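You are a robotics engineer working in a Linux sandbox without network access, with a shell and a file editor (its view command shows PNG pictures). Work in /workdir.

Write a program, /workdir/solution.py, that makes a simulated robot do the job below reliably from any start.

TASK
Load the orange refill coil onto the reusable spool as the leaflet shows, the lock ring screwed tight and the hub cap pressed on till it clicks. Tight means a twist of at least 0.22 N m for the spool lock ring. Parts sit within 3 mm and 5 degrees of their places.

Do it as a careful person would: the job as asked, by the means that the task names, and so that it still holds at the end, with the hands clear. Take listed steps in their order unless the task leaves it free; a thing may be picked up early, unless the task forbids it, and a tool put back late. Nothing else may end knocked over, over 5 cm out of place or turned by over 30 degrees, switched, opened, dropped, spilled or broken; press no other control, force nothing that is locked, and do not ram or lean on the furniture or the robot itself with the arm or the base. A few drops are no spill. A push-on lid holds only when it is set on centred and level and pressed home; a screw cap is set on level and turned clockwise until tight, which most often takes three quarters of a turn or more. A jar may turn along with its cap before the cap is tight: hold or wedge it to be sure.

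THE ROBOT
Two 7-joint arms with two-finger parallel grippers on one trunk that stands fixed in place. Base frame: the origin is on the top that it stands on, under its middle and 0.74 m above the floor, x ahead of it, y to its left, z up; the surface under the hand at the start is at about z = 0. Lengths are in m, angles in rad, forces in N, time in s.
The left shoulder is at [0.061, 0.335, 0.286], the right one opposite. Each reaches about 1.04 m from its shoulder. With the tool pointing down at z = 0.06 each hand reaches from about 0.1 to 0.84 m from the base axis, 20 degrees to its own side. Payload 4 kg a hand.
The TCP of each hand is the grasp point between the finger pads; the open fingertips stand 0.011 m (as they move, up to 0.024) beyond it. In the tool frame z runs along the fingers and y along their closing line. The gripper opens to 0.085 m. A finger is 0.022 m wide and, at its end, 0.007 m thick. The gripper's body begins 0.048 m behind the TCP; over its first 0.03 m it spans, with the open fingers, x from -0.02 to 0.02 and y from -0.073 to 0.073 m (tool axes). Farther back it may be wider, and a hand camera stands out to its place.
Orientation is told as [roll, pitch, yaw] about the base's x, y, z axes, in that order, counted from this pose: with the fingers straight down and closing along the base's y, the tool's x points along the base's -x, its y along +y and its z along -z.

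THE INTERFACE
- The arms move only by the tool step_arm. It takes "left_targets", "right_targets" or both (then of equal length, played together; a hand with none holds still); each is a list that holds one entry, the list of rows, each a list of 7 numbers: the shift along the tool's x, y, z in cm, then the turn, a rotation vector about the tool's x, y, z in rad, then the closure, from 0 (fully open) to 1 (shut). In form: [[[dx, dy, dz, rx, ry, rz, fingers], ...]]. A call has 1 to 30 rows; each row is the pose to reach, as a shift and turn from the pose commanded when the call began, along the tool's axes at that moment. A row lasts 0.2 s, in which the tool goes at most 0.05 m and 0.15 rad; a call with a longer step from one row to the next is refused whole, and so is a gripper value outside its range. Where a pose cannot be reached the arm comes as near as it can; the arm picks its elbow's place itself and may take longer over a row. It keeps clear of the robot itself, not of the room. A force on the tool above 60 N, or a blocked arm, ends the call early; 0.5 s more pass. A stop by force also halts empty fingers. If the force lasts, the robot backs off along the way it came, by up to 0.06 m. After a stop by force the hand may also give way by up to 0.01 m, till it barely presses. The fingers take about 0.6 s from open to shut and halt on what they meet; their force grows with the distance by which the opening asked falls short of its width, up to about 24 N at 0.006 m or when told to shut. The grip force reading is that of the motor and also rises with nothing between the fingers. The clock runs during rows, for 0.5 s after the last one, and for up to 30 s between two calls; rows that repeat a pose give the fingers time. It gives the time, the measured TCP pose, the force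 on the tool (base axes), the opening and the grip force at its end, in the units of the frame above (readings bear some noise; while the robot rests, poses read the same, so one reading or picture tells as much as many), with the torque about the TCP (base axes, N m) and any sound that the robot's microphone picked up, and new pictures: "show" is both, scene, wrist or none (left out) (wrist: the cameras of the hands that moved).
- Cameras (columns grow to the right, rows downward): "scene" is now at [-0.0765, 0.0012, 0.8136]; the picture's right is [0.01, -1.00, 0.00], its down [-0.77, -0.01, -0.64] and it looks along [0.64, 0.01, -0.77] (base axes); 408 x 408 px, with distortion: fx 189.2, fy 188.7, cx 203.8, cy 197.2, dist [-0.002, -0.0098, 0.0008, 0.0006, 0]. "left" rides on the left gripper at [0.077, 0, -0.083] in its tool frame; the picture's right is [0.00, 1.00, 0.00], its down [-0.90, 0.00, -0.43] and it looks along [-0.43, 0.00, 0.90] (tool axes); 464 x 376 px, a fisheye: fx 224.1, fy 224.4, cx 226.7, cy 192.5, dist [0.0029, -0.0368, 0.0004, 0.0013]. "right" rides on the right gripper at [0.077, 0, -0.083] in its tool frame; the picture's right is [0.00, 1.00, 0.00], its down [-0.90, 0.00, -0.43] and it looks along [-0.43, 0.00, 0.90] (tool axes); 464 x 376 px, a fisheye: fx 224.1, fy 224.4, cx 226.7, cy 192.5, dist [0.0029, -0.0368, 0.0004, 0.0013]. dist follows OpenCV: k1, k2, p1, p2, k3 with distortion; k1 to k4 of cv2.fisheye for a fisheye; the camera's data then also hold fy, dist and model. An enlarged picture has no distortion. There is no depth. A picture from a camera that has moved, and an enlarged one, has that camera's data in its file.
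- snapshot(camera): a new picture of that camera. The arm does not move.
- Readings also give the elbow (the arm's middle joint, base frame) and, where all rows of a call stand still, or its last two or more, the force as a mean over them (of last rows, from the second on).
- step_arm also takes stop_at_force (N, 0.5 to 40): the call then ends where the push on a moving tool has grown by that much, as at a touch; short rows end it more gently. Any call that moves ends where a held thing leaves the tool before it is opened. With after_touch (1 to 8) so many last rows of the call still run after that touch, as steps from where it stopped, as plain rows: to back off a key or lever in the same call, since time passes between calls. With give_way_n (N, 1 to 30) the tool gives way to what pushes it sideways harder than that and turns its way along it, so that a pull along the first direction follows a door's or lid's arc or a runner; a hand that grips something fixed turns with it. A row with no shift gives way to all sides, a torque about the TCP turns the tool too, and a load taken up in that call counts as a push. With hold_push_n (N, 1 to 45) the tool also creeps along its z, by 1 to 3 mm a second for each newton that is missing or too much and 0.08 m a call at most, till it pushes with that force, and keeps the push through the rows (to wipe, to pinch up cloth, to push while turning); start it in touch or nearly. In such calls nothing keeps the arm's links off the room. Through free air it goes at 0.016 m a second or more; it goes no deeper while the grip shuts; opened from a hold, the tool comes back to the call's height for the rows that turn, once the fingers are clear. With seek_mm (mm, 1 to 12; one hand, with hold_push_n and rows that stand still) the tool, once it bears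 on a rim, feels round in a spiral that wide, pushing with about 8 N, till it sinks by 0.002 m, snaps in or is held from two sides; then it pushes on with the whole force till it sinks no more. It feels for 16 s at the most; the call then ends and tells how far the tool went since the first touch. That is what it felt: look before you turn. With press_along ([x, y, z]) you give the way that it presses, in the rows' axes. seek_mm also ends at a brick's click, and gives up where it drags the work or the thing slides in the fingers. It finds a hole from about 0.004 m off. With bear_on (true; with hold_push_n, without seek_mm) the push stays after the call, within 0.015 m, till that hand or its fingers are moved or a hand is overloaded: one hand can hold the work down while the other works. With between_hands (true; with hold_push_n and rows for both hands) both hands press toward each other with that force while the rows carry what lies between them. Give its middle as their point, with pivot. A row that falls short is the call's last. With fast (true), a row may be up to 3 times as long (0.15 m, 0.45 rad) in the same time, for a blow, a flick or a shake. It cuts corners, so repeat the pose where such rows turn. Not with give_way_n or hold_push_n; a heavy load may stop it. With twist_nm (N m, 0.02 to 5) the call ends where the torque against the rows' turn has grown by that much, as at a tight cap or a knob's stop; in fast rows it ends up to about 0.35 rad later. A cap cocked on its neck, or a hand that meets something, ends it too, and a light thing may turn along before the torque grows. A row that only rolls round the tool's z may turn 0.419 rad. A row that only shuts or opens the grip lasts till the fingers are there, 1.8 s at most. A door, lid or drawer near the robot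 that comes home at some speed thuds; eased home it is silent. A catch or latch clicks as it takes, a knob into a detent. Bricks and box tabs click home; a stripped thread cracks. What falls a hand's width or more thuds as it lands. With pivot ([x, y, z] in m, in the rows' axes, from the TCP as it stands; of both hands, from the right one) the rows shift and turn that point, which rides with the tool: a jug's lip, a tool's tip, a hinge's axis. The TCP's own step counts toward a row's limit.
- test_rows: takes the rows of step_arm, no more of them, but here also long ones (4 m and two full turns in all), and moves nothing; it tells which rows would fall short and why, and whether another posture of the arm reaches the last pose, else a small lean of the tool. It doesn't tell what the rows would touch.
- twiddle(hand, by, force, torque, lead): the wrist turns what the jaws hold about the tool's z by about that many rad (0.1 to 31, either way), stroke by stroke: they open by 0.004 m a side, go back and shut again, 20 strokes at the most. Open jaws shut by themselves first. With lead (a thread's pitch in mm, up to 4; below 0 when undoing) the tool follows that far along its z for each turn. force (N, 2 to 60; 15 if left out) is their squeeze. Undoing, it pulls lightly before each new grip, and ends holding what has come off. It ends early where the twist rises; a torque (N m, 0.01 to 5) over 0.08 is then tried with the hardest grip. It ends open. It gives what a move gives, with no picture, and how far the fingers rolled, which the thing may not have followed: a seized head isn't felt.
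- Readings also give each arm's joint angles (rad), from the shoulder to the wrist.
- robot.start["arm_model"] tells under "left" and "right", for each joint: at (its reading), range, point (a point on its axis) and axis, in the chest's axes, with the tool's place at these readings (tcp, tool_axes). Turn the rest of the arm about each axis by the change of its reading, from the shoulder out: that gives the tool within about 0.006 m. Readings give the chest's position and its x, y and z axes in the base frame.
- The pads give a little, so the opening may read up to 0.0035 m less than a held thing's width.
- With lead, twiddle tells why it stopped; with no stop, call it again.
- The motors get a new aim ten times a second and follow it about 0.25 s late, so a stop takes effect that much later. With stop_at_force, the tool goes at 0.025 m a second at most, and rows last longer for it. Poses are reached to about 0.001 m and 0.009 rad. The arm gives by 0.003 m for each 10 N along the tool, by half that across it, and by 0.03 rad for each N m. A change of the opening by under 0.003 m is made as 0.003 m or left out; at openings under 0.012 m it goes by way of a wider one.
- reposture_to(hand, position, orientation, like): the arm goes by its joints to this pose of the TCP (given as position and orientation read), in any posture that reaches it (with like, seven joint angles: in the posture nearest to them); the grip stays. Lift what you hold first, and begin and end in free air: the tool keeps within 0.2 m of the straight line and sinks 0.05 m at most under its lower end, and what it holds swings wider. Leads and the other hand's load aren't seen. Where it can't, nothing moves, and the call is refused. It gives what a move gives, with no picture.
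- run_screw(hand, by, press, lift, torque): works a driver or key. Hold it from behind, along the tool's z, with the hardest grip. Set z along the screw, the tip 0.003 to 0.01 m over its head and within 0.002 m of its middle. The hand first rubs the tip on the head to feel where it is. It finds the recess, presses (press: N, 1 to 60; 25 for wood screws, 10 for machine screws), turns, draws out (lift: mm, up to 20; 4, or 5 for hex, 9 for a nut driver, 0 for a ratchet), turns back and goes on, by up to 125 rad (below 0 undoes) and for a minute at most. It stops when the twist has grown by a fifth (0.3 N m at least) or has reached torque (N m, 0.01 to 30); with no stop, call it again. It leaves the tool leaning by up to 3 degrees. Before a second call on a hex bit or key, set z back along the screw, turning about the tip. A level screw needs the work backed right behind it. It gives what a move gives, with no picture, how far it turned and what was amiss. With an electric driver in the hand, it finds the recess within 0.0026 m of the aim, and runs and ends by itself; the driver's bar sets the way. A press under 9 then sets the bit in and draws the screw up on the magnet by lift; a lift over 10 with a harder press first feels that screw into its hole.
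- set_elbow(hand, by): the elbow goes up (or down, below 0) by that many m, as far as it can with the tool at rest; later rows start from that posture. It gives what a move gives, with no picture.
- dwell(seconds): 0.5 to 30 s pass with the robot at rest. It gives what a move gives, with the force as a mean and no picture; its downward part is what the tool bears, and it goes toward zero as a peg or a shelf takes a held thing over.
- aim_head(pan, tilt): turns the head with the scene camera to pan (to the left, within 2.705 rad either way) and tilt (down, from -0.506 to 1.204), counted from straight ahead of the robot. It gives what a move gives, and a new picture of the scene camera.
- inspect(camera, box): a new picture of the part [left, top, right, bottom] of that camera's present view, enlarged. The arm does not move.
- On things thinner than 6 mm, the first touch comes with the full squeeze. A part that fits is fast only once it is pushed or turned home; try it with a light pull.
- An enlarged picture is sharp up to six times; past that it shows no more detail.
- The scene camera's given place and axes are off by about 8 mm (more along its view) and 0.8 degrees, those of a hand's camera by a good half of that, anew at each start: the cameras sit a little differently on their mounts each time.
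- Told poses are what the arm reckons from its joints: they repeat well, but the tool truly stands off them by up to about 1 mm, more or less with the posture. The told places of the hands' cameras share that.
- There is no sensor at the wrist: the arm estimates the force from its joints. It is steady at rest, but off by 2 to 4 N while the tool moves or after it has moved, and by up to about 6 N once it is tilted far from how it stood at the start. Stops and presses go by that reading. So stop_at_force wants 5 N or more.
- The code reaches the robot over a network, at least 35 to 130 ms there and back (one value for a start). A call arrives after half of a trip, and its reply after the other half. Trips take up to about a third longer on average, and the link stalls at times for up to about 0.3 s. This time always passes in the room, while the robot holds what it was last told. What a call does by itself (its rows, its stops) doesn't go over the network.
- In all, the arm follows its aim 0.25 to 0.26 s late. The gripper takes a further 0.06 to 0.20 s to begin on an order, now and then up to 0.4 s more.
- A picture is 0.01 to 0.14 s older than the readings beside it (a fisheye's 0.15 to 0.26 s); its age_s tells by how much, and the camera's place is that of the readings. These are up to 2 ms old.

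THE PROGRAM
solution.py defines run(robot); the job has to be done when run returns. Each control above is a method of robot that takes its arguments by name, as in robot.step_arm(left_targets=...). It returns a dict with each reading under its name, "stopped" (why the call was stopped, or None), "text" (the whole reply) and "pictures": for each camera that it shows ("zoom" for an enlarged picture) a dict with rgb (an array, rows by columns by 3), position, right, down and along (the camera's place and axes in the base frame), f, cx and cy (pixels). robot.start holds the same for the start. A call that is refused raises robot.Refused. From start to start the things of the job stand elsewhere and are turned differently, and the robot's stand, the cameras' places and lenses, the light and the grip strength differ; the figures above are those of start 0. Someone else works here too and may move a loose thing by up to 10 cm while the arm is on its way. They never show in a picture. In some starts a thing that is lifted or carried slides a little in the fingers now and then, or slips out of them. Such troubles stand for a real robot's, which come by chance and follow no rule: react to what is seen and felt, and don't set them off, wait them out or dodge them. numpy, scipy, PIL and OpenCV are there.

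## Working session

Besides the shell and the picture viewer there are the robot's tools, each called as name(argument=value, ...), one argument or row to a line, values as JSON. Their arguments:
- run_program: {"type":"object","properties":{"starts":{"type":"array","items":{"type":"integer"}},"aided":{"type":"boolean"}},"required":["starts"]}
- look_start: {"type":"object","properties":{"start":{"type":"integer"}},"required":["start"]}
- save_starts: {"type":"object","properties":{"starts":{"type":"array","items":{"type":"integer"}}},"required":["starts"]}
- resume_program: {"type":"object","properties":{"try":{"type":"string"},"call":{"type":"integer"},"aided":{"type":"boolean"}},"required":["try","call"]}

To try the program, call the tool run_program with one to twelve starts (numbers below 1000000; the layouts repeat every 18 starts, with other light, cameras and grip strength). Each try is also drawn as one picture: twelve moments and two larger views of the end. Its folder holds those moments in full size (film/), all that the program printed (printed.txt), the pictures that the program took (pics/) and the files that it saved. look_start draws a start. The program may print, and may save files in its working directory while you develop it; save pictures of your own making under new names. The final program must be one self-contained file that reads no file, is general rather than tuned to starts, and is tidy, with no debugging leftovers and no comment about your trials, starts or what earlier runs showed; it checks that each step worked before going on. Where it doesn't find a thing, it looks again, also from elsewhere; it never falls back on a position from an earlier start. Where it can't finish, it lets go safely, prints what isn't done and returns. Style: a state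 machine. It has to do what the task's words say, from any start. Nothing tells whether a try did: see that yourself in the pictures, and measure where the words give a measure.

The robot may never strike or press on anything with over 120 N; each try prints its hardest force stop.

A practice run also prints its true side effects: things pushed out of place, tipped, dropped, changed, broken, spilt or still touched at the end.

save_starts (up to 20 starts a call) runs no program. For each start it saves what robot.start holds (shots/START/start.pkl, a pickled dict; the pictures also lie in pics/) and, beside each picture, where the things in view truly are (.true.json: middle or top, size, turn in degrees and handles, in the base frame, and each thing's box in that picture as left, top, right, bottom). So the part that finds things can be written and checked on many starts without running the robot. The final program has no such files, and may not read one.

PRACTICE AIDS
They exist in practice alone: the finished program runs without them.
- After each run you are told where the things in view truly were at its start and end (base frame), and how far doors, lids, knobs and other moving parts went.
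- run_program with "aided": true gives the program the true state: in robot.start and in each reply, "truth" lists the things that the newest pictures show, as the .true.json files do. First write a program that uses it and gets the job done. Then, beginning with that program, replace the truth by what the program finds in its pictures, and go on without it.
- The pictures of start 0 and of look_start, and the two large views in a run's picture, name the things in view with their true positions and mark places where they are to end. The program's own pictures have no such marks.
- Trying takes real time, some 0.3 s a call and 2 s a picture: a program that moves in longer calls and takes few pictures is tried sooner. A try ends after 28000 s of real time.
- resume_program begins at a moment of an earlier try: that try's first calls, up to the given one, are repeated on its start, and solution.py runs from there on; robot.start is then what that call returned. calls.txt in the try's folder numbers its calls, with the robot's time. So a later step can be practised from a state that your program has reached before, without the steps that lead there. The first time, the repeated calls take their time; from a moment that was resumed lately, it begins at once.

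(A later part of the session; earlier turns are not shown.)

run_program(
  starts=[6,1,0,13],
  aided=true,
)

```text
start 6: the program ran to its end; ended at 408 s after 268 calls; force stops 0; side effects: none; picture: runs/012_start6/film.png
truly, at the start (base frame, m): filament refill coil middle [0.549, -0.162, 0.03], turned 161.0 degrees; spool top flange middle [0.644, 0.182, 0.016], turned -88.0 degrees; desiccant capsule middle [0.534, -0.268, 0.035], turned 63.0 degrees; spool lock ring middle [0.487, 0.147, 0.015], turned -6.0 degrees; spool hub cap middle [0.477, -0.359, 0.018], turned 171.0 degrees; spool refill leaflet middle [0.245, 0.03, 0.133], turned 90.0 degrees; reusable spool body middle [0.51, 0.03, 0.048], turned 90.0 degrees; spool refill board middle [0.51, 0.03, 0.009], turned 90.0 degrees
truly, at the end (base frame, m): filament refill coil middle [0.509, 0.031, 0.034], turned -153.0 degrees; spool top flange middle [0.51, 0.031, 0.063], turned -90.0 degrees; desiccant capsule middle [0.508, 0.031, 0.068], turned 75.0 degrees; spool lock ring middle [0.51, 0.031, 0.076], turned -3.0 degrees; spool hub cap middle [0.477, -0.359, 0.018], turned 171.0 degrees
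] TRUE [0.51, 0.031, 0.048] yaw 90.0 tilt 0
# survey spool body [0.5099 0.0309 0.0060] tilt 0.76 (-0.72 0.27) yaw 2.60 mid [0.5094 0.0311 0.045 ] q 0.94 [51] TRUE [0.51, 0.031, 0.048] yaw 90.0 tilt 0
== find_part (desiccant capsule) after call 251
  252 step_ r t=388.4 [0.4219, -0.4412, 0.2994] [-0.007, 0.002, 2.584] F [-0.5, 1.7, -2.3] T [-0.26, -0.22, 0.01] w 0.0848 q3 0.5 q7 -0.1 ez 0.70  
== measure_part (desiccant capsule) after call 254
  255 step_ r t=392.6 [0.5556, 0.0358, 0.2001] [-0.003, 0.002, 2.585] F [-0.5, 0.1, -2.1] T [0.05, -0.15, 0.11] w 0.0848 q3 0.3 q7 -1.1 ez 0.57  
  258 step_ r t=395.4 [0.4802, 0.0419, 0.2005] [0.002, 0.007, -2.293] F [1.4, -0.2, -2.0] T [0.05, 0.13, 0.3] w 0.0848 q3 -0.0 q7 0.1 ez 0.61  
# best 0.1s desiccant capsule [0.5053 0.0335 0.0411] tilt 5.06 (3.88 -3.23) yaw -0.35 mid [0.507  0.0321 0.067 ] q 0.89 [52] TRUE [0.509, 0.031, 0.068] yaw 75.0 tilt 0
== pick (desiccant capsule) after call 260
# take it cost 3.44 of best 3.44 twist, lean (1.281736418656024, array([ 0.0565,  0.0678, -0.    ]))
  262 step_ r t=398.5 [0.5124, 0.0271, 0.1442] [-0.047, 0.074, -1.216] F [0.3, 0.3, -3.5] T [0.05, -0.1, 0.1] w 0.0424 q3 -0.3 q7 1.2 ez 0.58  
  264 step_ r t=400.9 [0.5092, 0.0293, 0.1052] [-0.019, 0.026, -1.215] F [0.3, 2.3, -2.7] T [-0.33, 0.01, 0.07] w 0.0424 q3 -0.3 q7 1.1 ez 0.57 {'stop_at_force': 10} 
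  265 step_ r t=402.1 [0.5101, 0.0297, 0.1061] [-0.008, 0.024, -1.215] F [1.9, 1.5, -0.9] T [-0.12, 0.01, -0.07] w 0.036 q3 -0.3 q7 1.1 ez 0.57  
# pick desiccant capsule [0.5078 0.0311 0.0420] tilt 0.65 (0.61 0.23) yaw -0.48 mid [0.5081 0.0312 0.068 ] q 0.96 [53] TRUE [0.508, 0.031, 0.068] yaw 75.0 tilt 0
# pick desiccant capsule [0.5074 0.0317 0.0414] tilt 1.70 (1.37 -1.00) yaw -0.63 mid [0.508  0.0312 0.0674] q 0.82 [54] TRUE [0.508, 0.031, 0.068] yaw 75.0 tilt 0
desiccant capsule: the fingers did not close on it as they should
== recover (desiccant capsule) after call 265
  266 step_ r t=403.2 [0.5092, 0.0298, 0.1052] [-0.008, 0.024, -1.215] F [-0.7, 1.2, -1.1] T [-0.22, -0.22, -0.1] w 0.0445 q3 -0.3 q7 1.1 ez 0.57  
  267 step_ r t=404.8 [0.5093, 0.0291, 0.171] [-0.008, 0.024, -1.215] F [0.8, 2.5, -1.6] T [-0.25, -0.06, 0.08] w 0.0445 q3 -0.3 q7 1.1 ez 0.59  
== finish (desiccant capsule) after call 267
  268 step_ r t=407.9 [0.4217, -0.4413, 0.3] [0.002, 0.004, -1.293] F [-1.3, 0.7, -2.0] T [0.03, -0.22, 0.1] w 0.0851 q3 -0.2 q7 2.1 ez 0.70  
not done: desiccant capsule, hub cap

SUMMARY desiccant capsule time 407.9

start 1: the program ran to its end; ended at 495 s after 310 calls; force stops 0; side effects: none; picture: runs/012_start1/film.png
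truly, at the start (base frame, m): filament refill coil middle [0.613, 0.039, 0.028], turned -9.0 degrees; spool top flange middle [0.493, 0.217, 0.024], turned 9.0 degrees; desiccant capsule middle [0.518, -0.39, 0.035], turned -168.0 degrees; spool lock ring middle [0.597, 0.371, 0.012], turned 35.0 degrees; spool hub cap middle [0.44, -0.282, 0.018], turned 92.0 degrees; reusable spool body middle [0.46, -0.02, 0.048], turned 90.0 degrees; spool refill board middle [0.46, -0.02, 0.009], turned 90.0 degrees; spool refill leaflet middle [0.195, -0.02, 0.133], turned 90.0 degrees
truly, at the end (base frame, m): filament refill coil middle [0.461, -0.019, 0.034], turned -30.0 degrees; spool top flange middle [0.461, -0.019, 0.063], turned 89.0 degrees; spool lock ring middle [0.461, -0.019, 0.076], turned 29.0 degrees; spool hub cap middle [0.461, -0.019, 0.092], turned 99.0 degrees
, -0.0187, 0.126] [0.0, 0.004, -3.095] F [-0.3, 0.6, 1.2] T [-0.03, 0.14, 0.09] w 0.0 q3 0.1 q7 -0.5 ez 0.62  
  296 step_ r t=475.8 [0.4616, -0.0182, 0.125] [-0.002, 0.004, -3.095] F [-2.0, -0.4, 6.3] T [-0.03, 0.07, 0.17] w 0.0 q3 0.1 q7 -0.5 ez 0.62  
  297 step_ r t=477.1 [0.4616, -0.0182, 0.1249] [-0.002, 0.004, -3.095] F [-3.5, -1.5, 11.6] T [-0.06, 0.12, 0.17] w 0.0 q3 0.1 q7 -0.5 ez 0.62  
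  298 step_ r t=478.3 [0.4616, -0.0182, 0.1249] [-0.002, 0.004, -3.095] F [-5.5, -3.0, 18.7] T [-0.12, 0.18, 0.17] w 0.0 q3 0.1 q7 -0.5 ez 0.62  
  299 step_ r t=479.6 [0.4616, -0.0182, 0.1249] [-0.002, 0.004, -3.095] F [-7.5, -4.7, 25.9] T [-0.14, 0.23, 0.17] w 0.0 q3 0.1 q7 -0.5 ez 0.62  
  300 step_ r t=480.8 [0.4617, -0.0182, 0.1248] [-0.004, 0.004, -3.094] F [-9.4, -6.2, 33.0] T [-0.19, 0.29, 0.17] w 0.0 q3 0.1 q7 -0.5 ez 0.62  
  301 step_ r t=482.1 [0.4617, -0.0181, 0.1248] [-0.004, 0.006, -3.094] F [-11.5, -7.7, 40.1] T [-0.22, 0.33, 0.17] w 0.0 q3 0.1 q7 -0.5 ez 0.62  
  302 step_ r t=483.4 [0.4617, -0.0181, 0.1247] [-0.005, 0.006, -3.094] F [-13.3, -9.3, 47.2] T [-0.25, 0.4, 0.18] w 0.0 q3 0.1 q7 -0.5 ez 0.62  
  303 step_ r t=485.0 [0.4613, -0.0184, 0.1382] [0.002, 0.0, -3.103] F [-1.7, -0.2, -0.3] T [-0.05, -0.26, -0.13] w 0.0 q3 0.1 q7 -0.6 ez 0.63  
== check (hub cap) after call 303
  304 step_ r t=486.3 [0.4615, -0.0187, 0.2006] [-0.002, -0.002, -3.105] F [-0.1, 1.1, 0.5] T [-0.12, 0.25, 0.06] w 0.0851 q3 0.1 q7 -0.6 ez 0.64  
  306 step_ r t=489.2 [0.462, -0.0187, 0.2002] [0.0, -0.004, -1.698] F [-1.3, 0.1, -0.9] T [-0.11, -0.1, 0.13] w 0.0851 q3 -0.2 q7 0.7 ez 0.64  
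# survey spool body [0.4609 -0.0184 0.0090] tilt 0.00 (0.00 0.00) yaw 0.15 mid [ 0.4609 -0.0184  0.048 ] q 0.98 [44] TRUE [0.461, -0.019, 0.048] yaw 90.0 tilt 0
# check hub cap [0.4611 -0.0184 0.0829] tilt 0.65 (0.64 0.14) yaw 1.99 mid [ 0.4612 -0.0184  0.0919] q 0.92 [45] TRUE [0.461, -0.019, 0.092] yaw 99.0 tilt 0
hub cap: it does not go home
== recover (hub cap) after call 307
  308 step_ r t=490.5 [0.4619, -0.0187, 0.2002] [0.0, -0.003, -1.7] F [-1.3, 0.1, -0.8] T [-0.1, -0.09, 0.13] w 0.0851 q3 -0.2 q7 0.7 ez 0.64  
  309 step_ r t=491.8 [0.4617, -0.0182, 0.2305] [0.0, -0.003, -1.7] F [-1.7, 0.9, 0.9] T [-0.3, -0.05, 0.14] w 0.0851 q3 -0.2 q7 0.7 ez 0.64  
== finish (hub cap) after call 309
  310 step_ r t=494.8 [0.4192, -0.4397, 0.3007] [0.0, -0.003, -1.7] F [-0.9, 1.9, -1.7] T [-0.34, 0.02, -0.06] w 0.0851 q3 -0.0 q7 1.7 ez 0.70  
not done: hub cap

SUMMARY hub cap time 494.8

start 0: the program ran to its end; ended at 509 s after 320 calls; force stops 0; side effects: none; picture: runs/012_start0/film.png
truly, at the start (base frame, m): filament refill coil middle [0.537, -0.13, 0.03], turned -84.0 degrees; spool top flange middle [0.588, 0.199, 0.022], turned -180.0 degrees; desiccant capsule middle [0.551, -0.346, 0.035], turned -87.0 degrees; spool lock ring middle [0.566, 0.312, 0.015], turned 74.0 degrees; spool hub cap middle [0.495, -0.314, 0.018], turned -2.0 degrees; reusable spool body middle [0.51, 0.03, 0.048], turned 90.0 degrees; spool refill board middle [0.51, 0.03, 0.009], turned 90.0 degrees; spool refill leaflet middle [0.198, 0.054, 0.133], turned 87.0 degrees
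truly, at the end (base frame, m): filament refill coil middle [0.511, 0.029, 0.034], turned -36.0 degrees; spool top flange middle [0.511, 0.03, 0.063], turned 89.0 degrees; spool lock ring middle [0.511, 0.029, 0.076], turned 6.0 degrees; spool hub cap middle [0.511, 0.029, 0.092], turned 1.0 degrees
08] q 0.54 [48] TRUE [0.511, 0.029, 0.092] yaw 1.0 tilt 0
== measure_part (hub cap) after call 299
  300 step_ r t=482.5 [0.5117, 0.028, 0.2005] [-0.003, 0.007, -2.87] F [-1.4, 0.4, 0.5] T [0.02, -0.17, 0.08] w 0.0851 q3 0.2 q7 -0.3 ez 0.60  
  303 step_ r t=485.5 [0.5086, 0.0086, 0.2001] [0.006, 0.003, -1.47] F [1.9, 1.6, 0.8] T [-0.16, 0.33, 0.15] w 0.0851 q3 -0.2 q7 1.0 ez 0.61  
# best 1.3s hub cap [0.5117 0.0264 0.0737] tilt 116.72 (17.48 -48.10) yaw 17.70 mid [0.5145 0.0189 0.0696] q 0.67 [49] TRUE [0.511, 0.029, 0.092] yaw 1.0 tilt 0
== pick (hub cap) after call 305
# take it cost 7.83 of best 7.83 twist, lean (1.2777767303995295, array([ 0.9303,  0.3381, -0.    ]))
  307 step_ r t=490.3 [0.5307, -0.0234, 0.0994] [0.012, 0.995, -1.208] F [0.9, 2.7, 1.6] T [-0.29, 0.11, 0.4] w 0.0543 q3 -0.7 q7 2.1 ez 0.46  
# pick hub cap [0.5114 0.0274 0.0718] tilt 116.47 (18.10 -47.99) yaw 18.30 mid [0.5142 0.0198 0.0678] q 0.26 [50] TRUE [0.511, 0.029, 0.092] yaw 1.0 tilt 0
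== measure_part (hub cap) after call 308
  309 step_ r t=493.4 [0.5118, 0.0264, 0.2007] [0.004, 0.007, -1.3] F [0.9, 1.0, 0.1] T [-0.16, 0.16, 0.09] w 0.0851 q3 -0.2 q7 1.1 ez 0.60  
  312 step_ r t=496.3 [0.5325, -0.0153, 0.1999] [-0.004, 0.007, -2.695] F [1.9, 0.9, 0.4] T [-0.05, 0.4, -0.05] w 0.0851 q3 0.2 q7 -0.1 ez 0.61  
# best 1.4s hub cap [0.5125 0.0265 0.0767] tilt 117.41 (3.67 -50.73) yaw 4.11 mid [0.5131 0.0185 0.0726] q 0.60 [51] TRUE [0.511, 0.029, 0.092] yaw 1.0 tilt 0
== pick (hub cap) after call 314
# take it cost 7.86 of best 7.86 twist, lean (1.0013940667665615, array([ 0.9994,  0.0723, -0.    ]))
  316 step_ r t=502.5 [0.5165, -0.0305, 0.1036] [0.003, 1.009, -1.491] F [0.2, 1.0, 2.2] T [-0.18, 0.13, 0.26] w 0.0543 q3 -0.8 q7 2.1 ez 0.48  
# pick hub cap [0.5130 0.0288 0.0767] tilt 127.36 (3.19 -45.43) yaw 4.02 mid [0.5135 0.0217 0.0712] q 0.44 [52] TRUE [0.511, 0.029, 0.092] yaw 1.0 tilt 0
hub cap: it does not stay where it was seen
== recover (hub cap) after call 317
  318 step_ r t=503.8 [0.5163, -0.0304, 0.1036] [0.002, 1.007, -1.491] F [0.2, 1.0, 2.1] T [-0.16, 0.14, 0.27] w 0.0623 q3 -0.8 q7 2.1 ez 0.48  
  319 step_ r t=505.6 [0.5184, -0.0558, 0.1701] [0.002, 1.007, -1.491] F [0.1, 2.1, 1.3] T [-0.17, 0.15, 0.03] w 0.0623 q3 -0.8 q7 2.0 ez 0.54  
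== finish (hub cap) after call 319
  320 step_ r t=508.7 [0.4208, -0.4409, 0.2977] [0.005, 0.003, -1.499] F [1.8, 0.6, -0.4] T [-0.04, 0.2, 0.01] w 0.0851 q3 -0.4 q7 1.8 ez 0.70  
not done: hub cap

SUMMARY hub cap time 508.7

start 13: the program ran to its end; ended at 515 s after 321 calls; force stops 0; side effects: none; picture: runs/012_start13/film.png
truly, at the start (base frame, m): filament refill coil middle [0.577, -0.143, 0.03], turned 38.0 degrees; spool top flange middle [0.593, 0.243, 0.022], turned -107.0 degrees; desiccant capsule middle [0.57, -0.354, 0.015], turned 0.0 degrees; spool lock ring middle [0.653, 0.439, 0.014], turned -73.0 degrees; spool hub cap middle [0.469, -0.307, 0.018], turned 11.0 degrees; reusable spool body middle [0.51, 0.08, 0.048], turned 90.0 degrees; spool refill leaflet middle [0.208, 0.018, 0.133], turned 91.0 degrees; spool refill board middle [0.51, 0.08, 0.009], turned 90.0 degrees
truly, at the end (base frame, m): filament refill coil middle [0.512, 0.08, 0.034], turned 90.0 degrees; spool top flange middle [0.511, 0.081, 0.063], turned -90.0 degrees; spool lock ring middle [0.512, 0.08, 0.076], turned -81.0 degrees; spool hub cap middle [0.512, 0.08, 0.092], turned 13.0 degrees
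06 step_ r t=494.4 [0.5119, 0.0811, 0.1246] [0.003, 0.005, -2.915] F [-1.4, -5.0, 9.9] T [0.2, 0.33, 0.11] w 0.0 q3 0.5 q7 -0.3 ez 0.55  
  307 step_ r t=495.6 [0.5119, 0.0811, 0.1245] [0.001, 0.005, -2.915] F [-3.2, -6.6, 15.9] T [0.15, 0.41, 0.11] w 0.0 q3 0.5 q7 -0.3 ez 0.55  
  308 step_ r t=496.8 [0.5119, 0.0811, 0.1245] [0.001, 0.005, -2.915] F [-5.1, -8.2, 21.8] T [0.1, 0.48, 0.1] w 0.0 q3 0.5 q7 -0.3 ez 0.55  
  309 step_ r t=498.1 [0.5119, 0.0811, 0.1244] [-0.002, 0.007, -2.913] F [-6.6, -8.5, 27.5] T [0.09, 0.53, 0.09] w 0.0 q3 0.5 q7 -0.3 ez 0.55  
  310 step_ r t=499.3 [0.512, 0.0811, 0.1244] [-0.002, 0.007, -2.913] F [-8.5, -10.2, 33.5] T [0.06, 0.58, 0.08] w 0.0 q3 0.5 q7 -0.3 ez 0.55  
  311 step_ r t=500.5 [0.512, 0.0811, 0.1244] [-0.004, 0.007, -2.913] F [-10.4, -11.9, 39.4] T [-0.01, 0.66, 0.1] w 0.0 q3 0.5 q7 -0.3 ez 0.55  
  312 step_ r t=501.7 [0.512, 0.0812, 0.1243] [-0.004, 0.008, -2.913] F [-12.4, -13.6, 45.4] T [-0.04, 0.71, 0.09] w 0.0 q3 0.5 q7 -0.3 ez 0.55  
  313 step_ r t=502.9 [0.5121, 0.0812, 0.1243] [-0.005, 0.009, -2.913] F [-14.4, -15.3, 51.3] T [-0.1, 0.75, 0.11] w 0.0 q3 0.5 q7 -0.3 ez 0.55  
  314 step_ r t=504.7 [0.5114, 0.0808, 0.1385] [0.004, 0.007, -2.915] F [-0.8, -2.1, 0.7] T [0.32, -0.09, 0.14] w 0.0 q3 0.5 q7 -0.3 ez 0.55  
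== check (hub cap) after call 314
  315 step_ r t=505.9 [0.5108, 0.0809, 0.1998] [0.0, 0.001, -2.913] F [0.5, -1.7, 0.0] T [0.01, 0.28, 0.15] w 0.0851 q3 0.5 q7 -0.3 ez 0.57  
  317 step_ r t=508.9 [0.5113, 0.0808, 0.1993] [0.006, -0.002, -1.515] F [-2.0, -3.2, 2.2] T [0.53, -0.03, 0.14] w 0.0851 q3 0.2 q7 1.0 ez 0.58  
# survey spool body [0.5116 0.0804 0.0090] tilt 0.00 (0.00 0.00) yaw 0.04 mid [0.5116 0.0804 0.048 ] q 1.00 [46] TRUE [0.512, 0.08, 0.048] yaw 90.0 tilt 0
# check hub cap [0.5116 0.0804 0.0827] tilt 0.13 (-0.07 0.11) yaw -0.05 mid [0.5116 0.0804 0.0917] q 0.93 [47] TRUE [0.512, 0.08, 0.092] yaw 13.0 tilt 0
hub cap: it does not go home
== recover (hub cap) after call 318
  319 step_ r t=510.1 [0.5112, 0.0809, 0.1995] [0.005, -0.001, -1.516] F [-2.0, -3.2, 2.1] T [0.54, -0.03, 0.13] w 0.0851 q3 0.2 q7 1.0 ez 0.58  
  320 step_ r t=511.3 [0.5114, 0.0808, 0.2298] [0.005, -0.001, -1.516] F [-0.1, -2.4, 1.9] T [0.09, 0.14, -0.08] w 0.0851 q3 0.2 q7 0.9 ez 0.58  
== finish (hub cap) after call 320
  321 step_ r t=514.6 [0.4168, -0.4393, 0.301] [0.005, 0.0, -1.516] F [0.3, -1.2, 1.6] T [0.07, 0.04, -0.14] w 0.0851 q3 0.4 q7 2.0 ez 0.70  
not done: hub cap

SUMMARY hub cap time 514.6
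```

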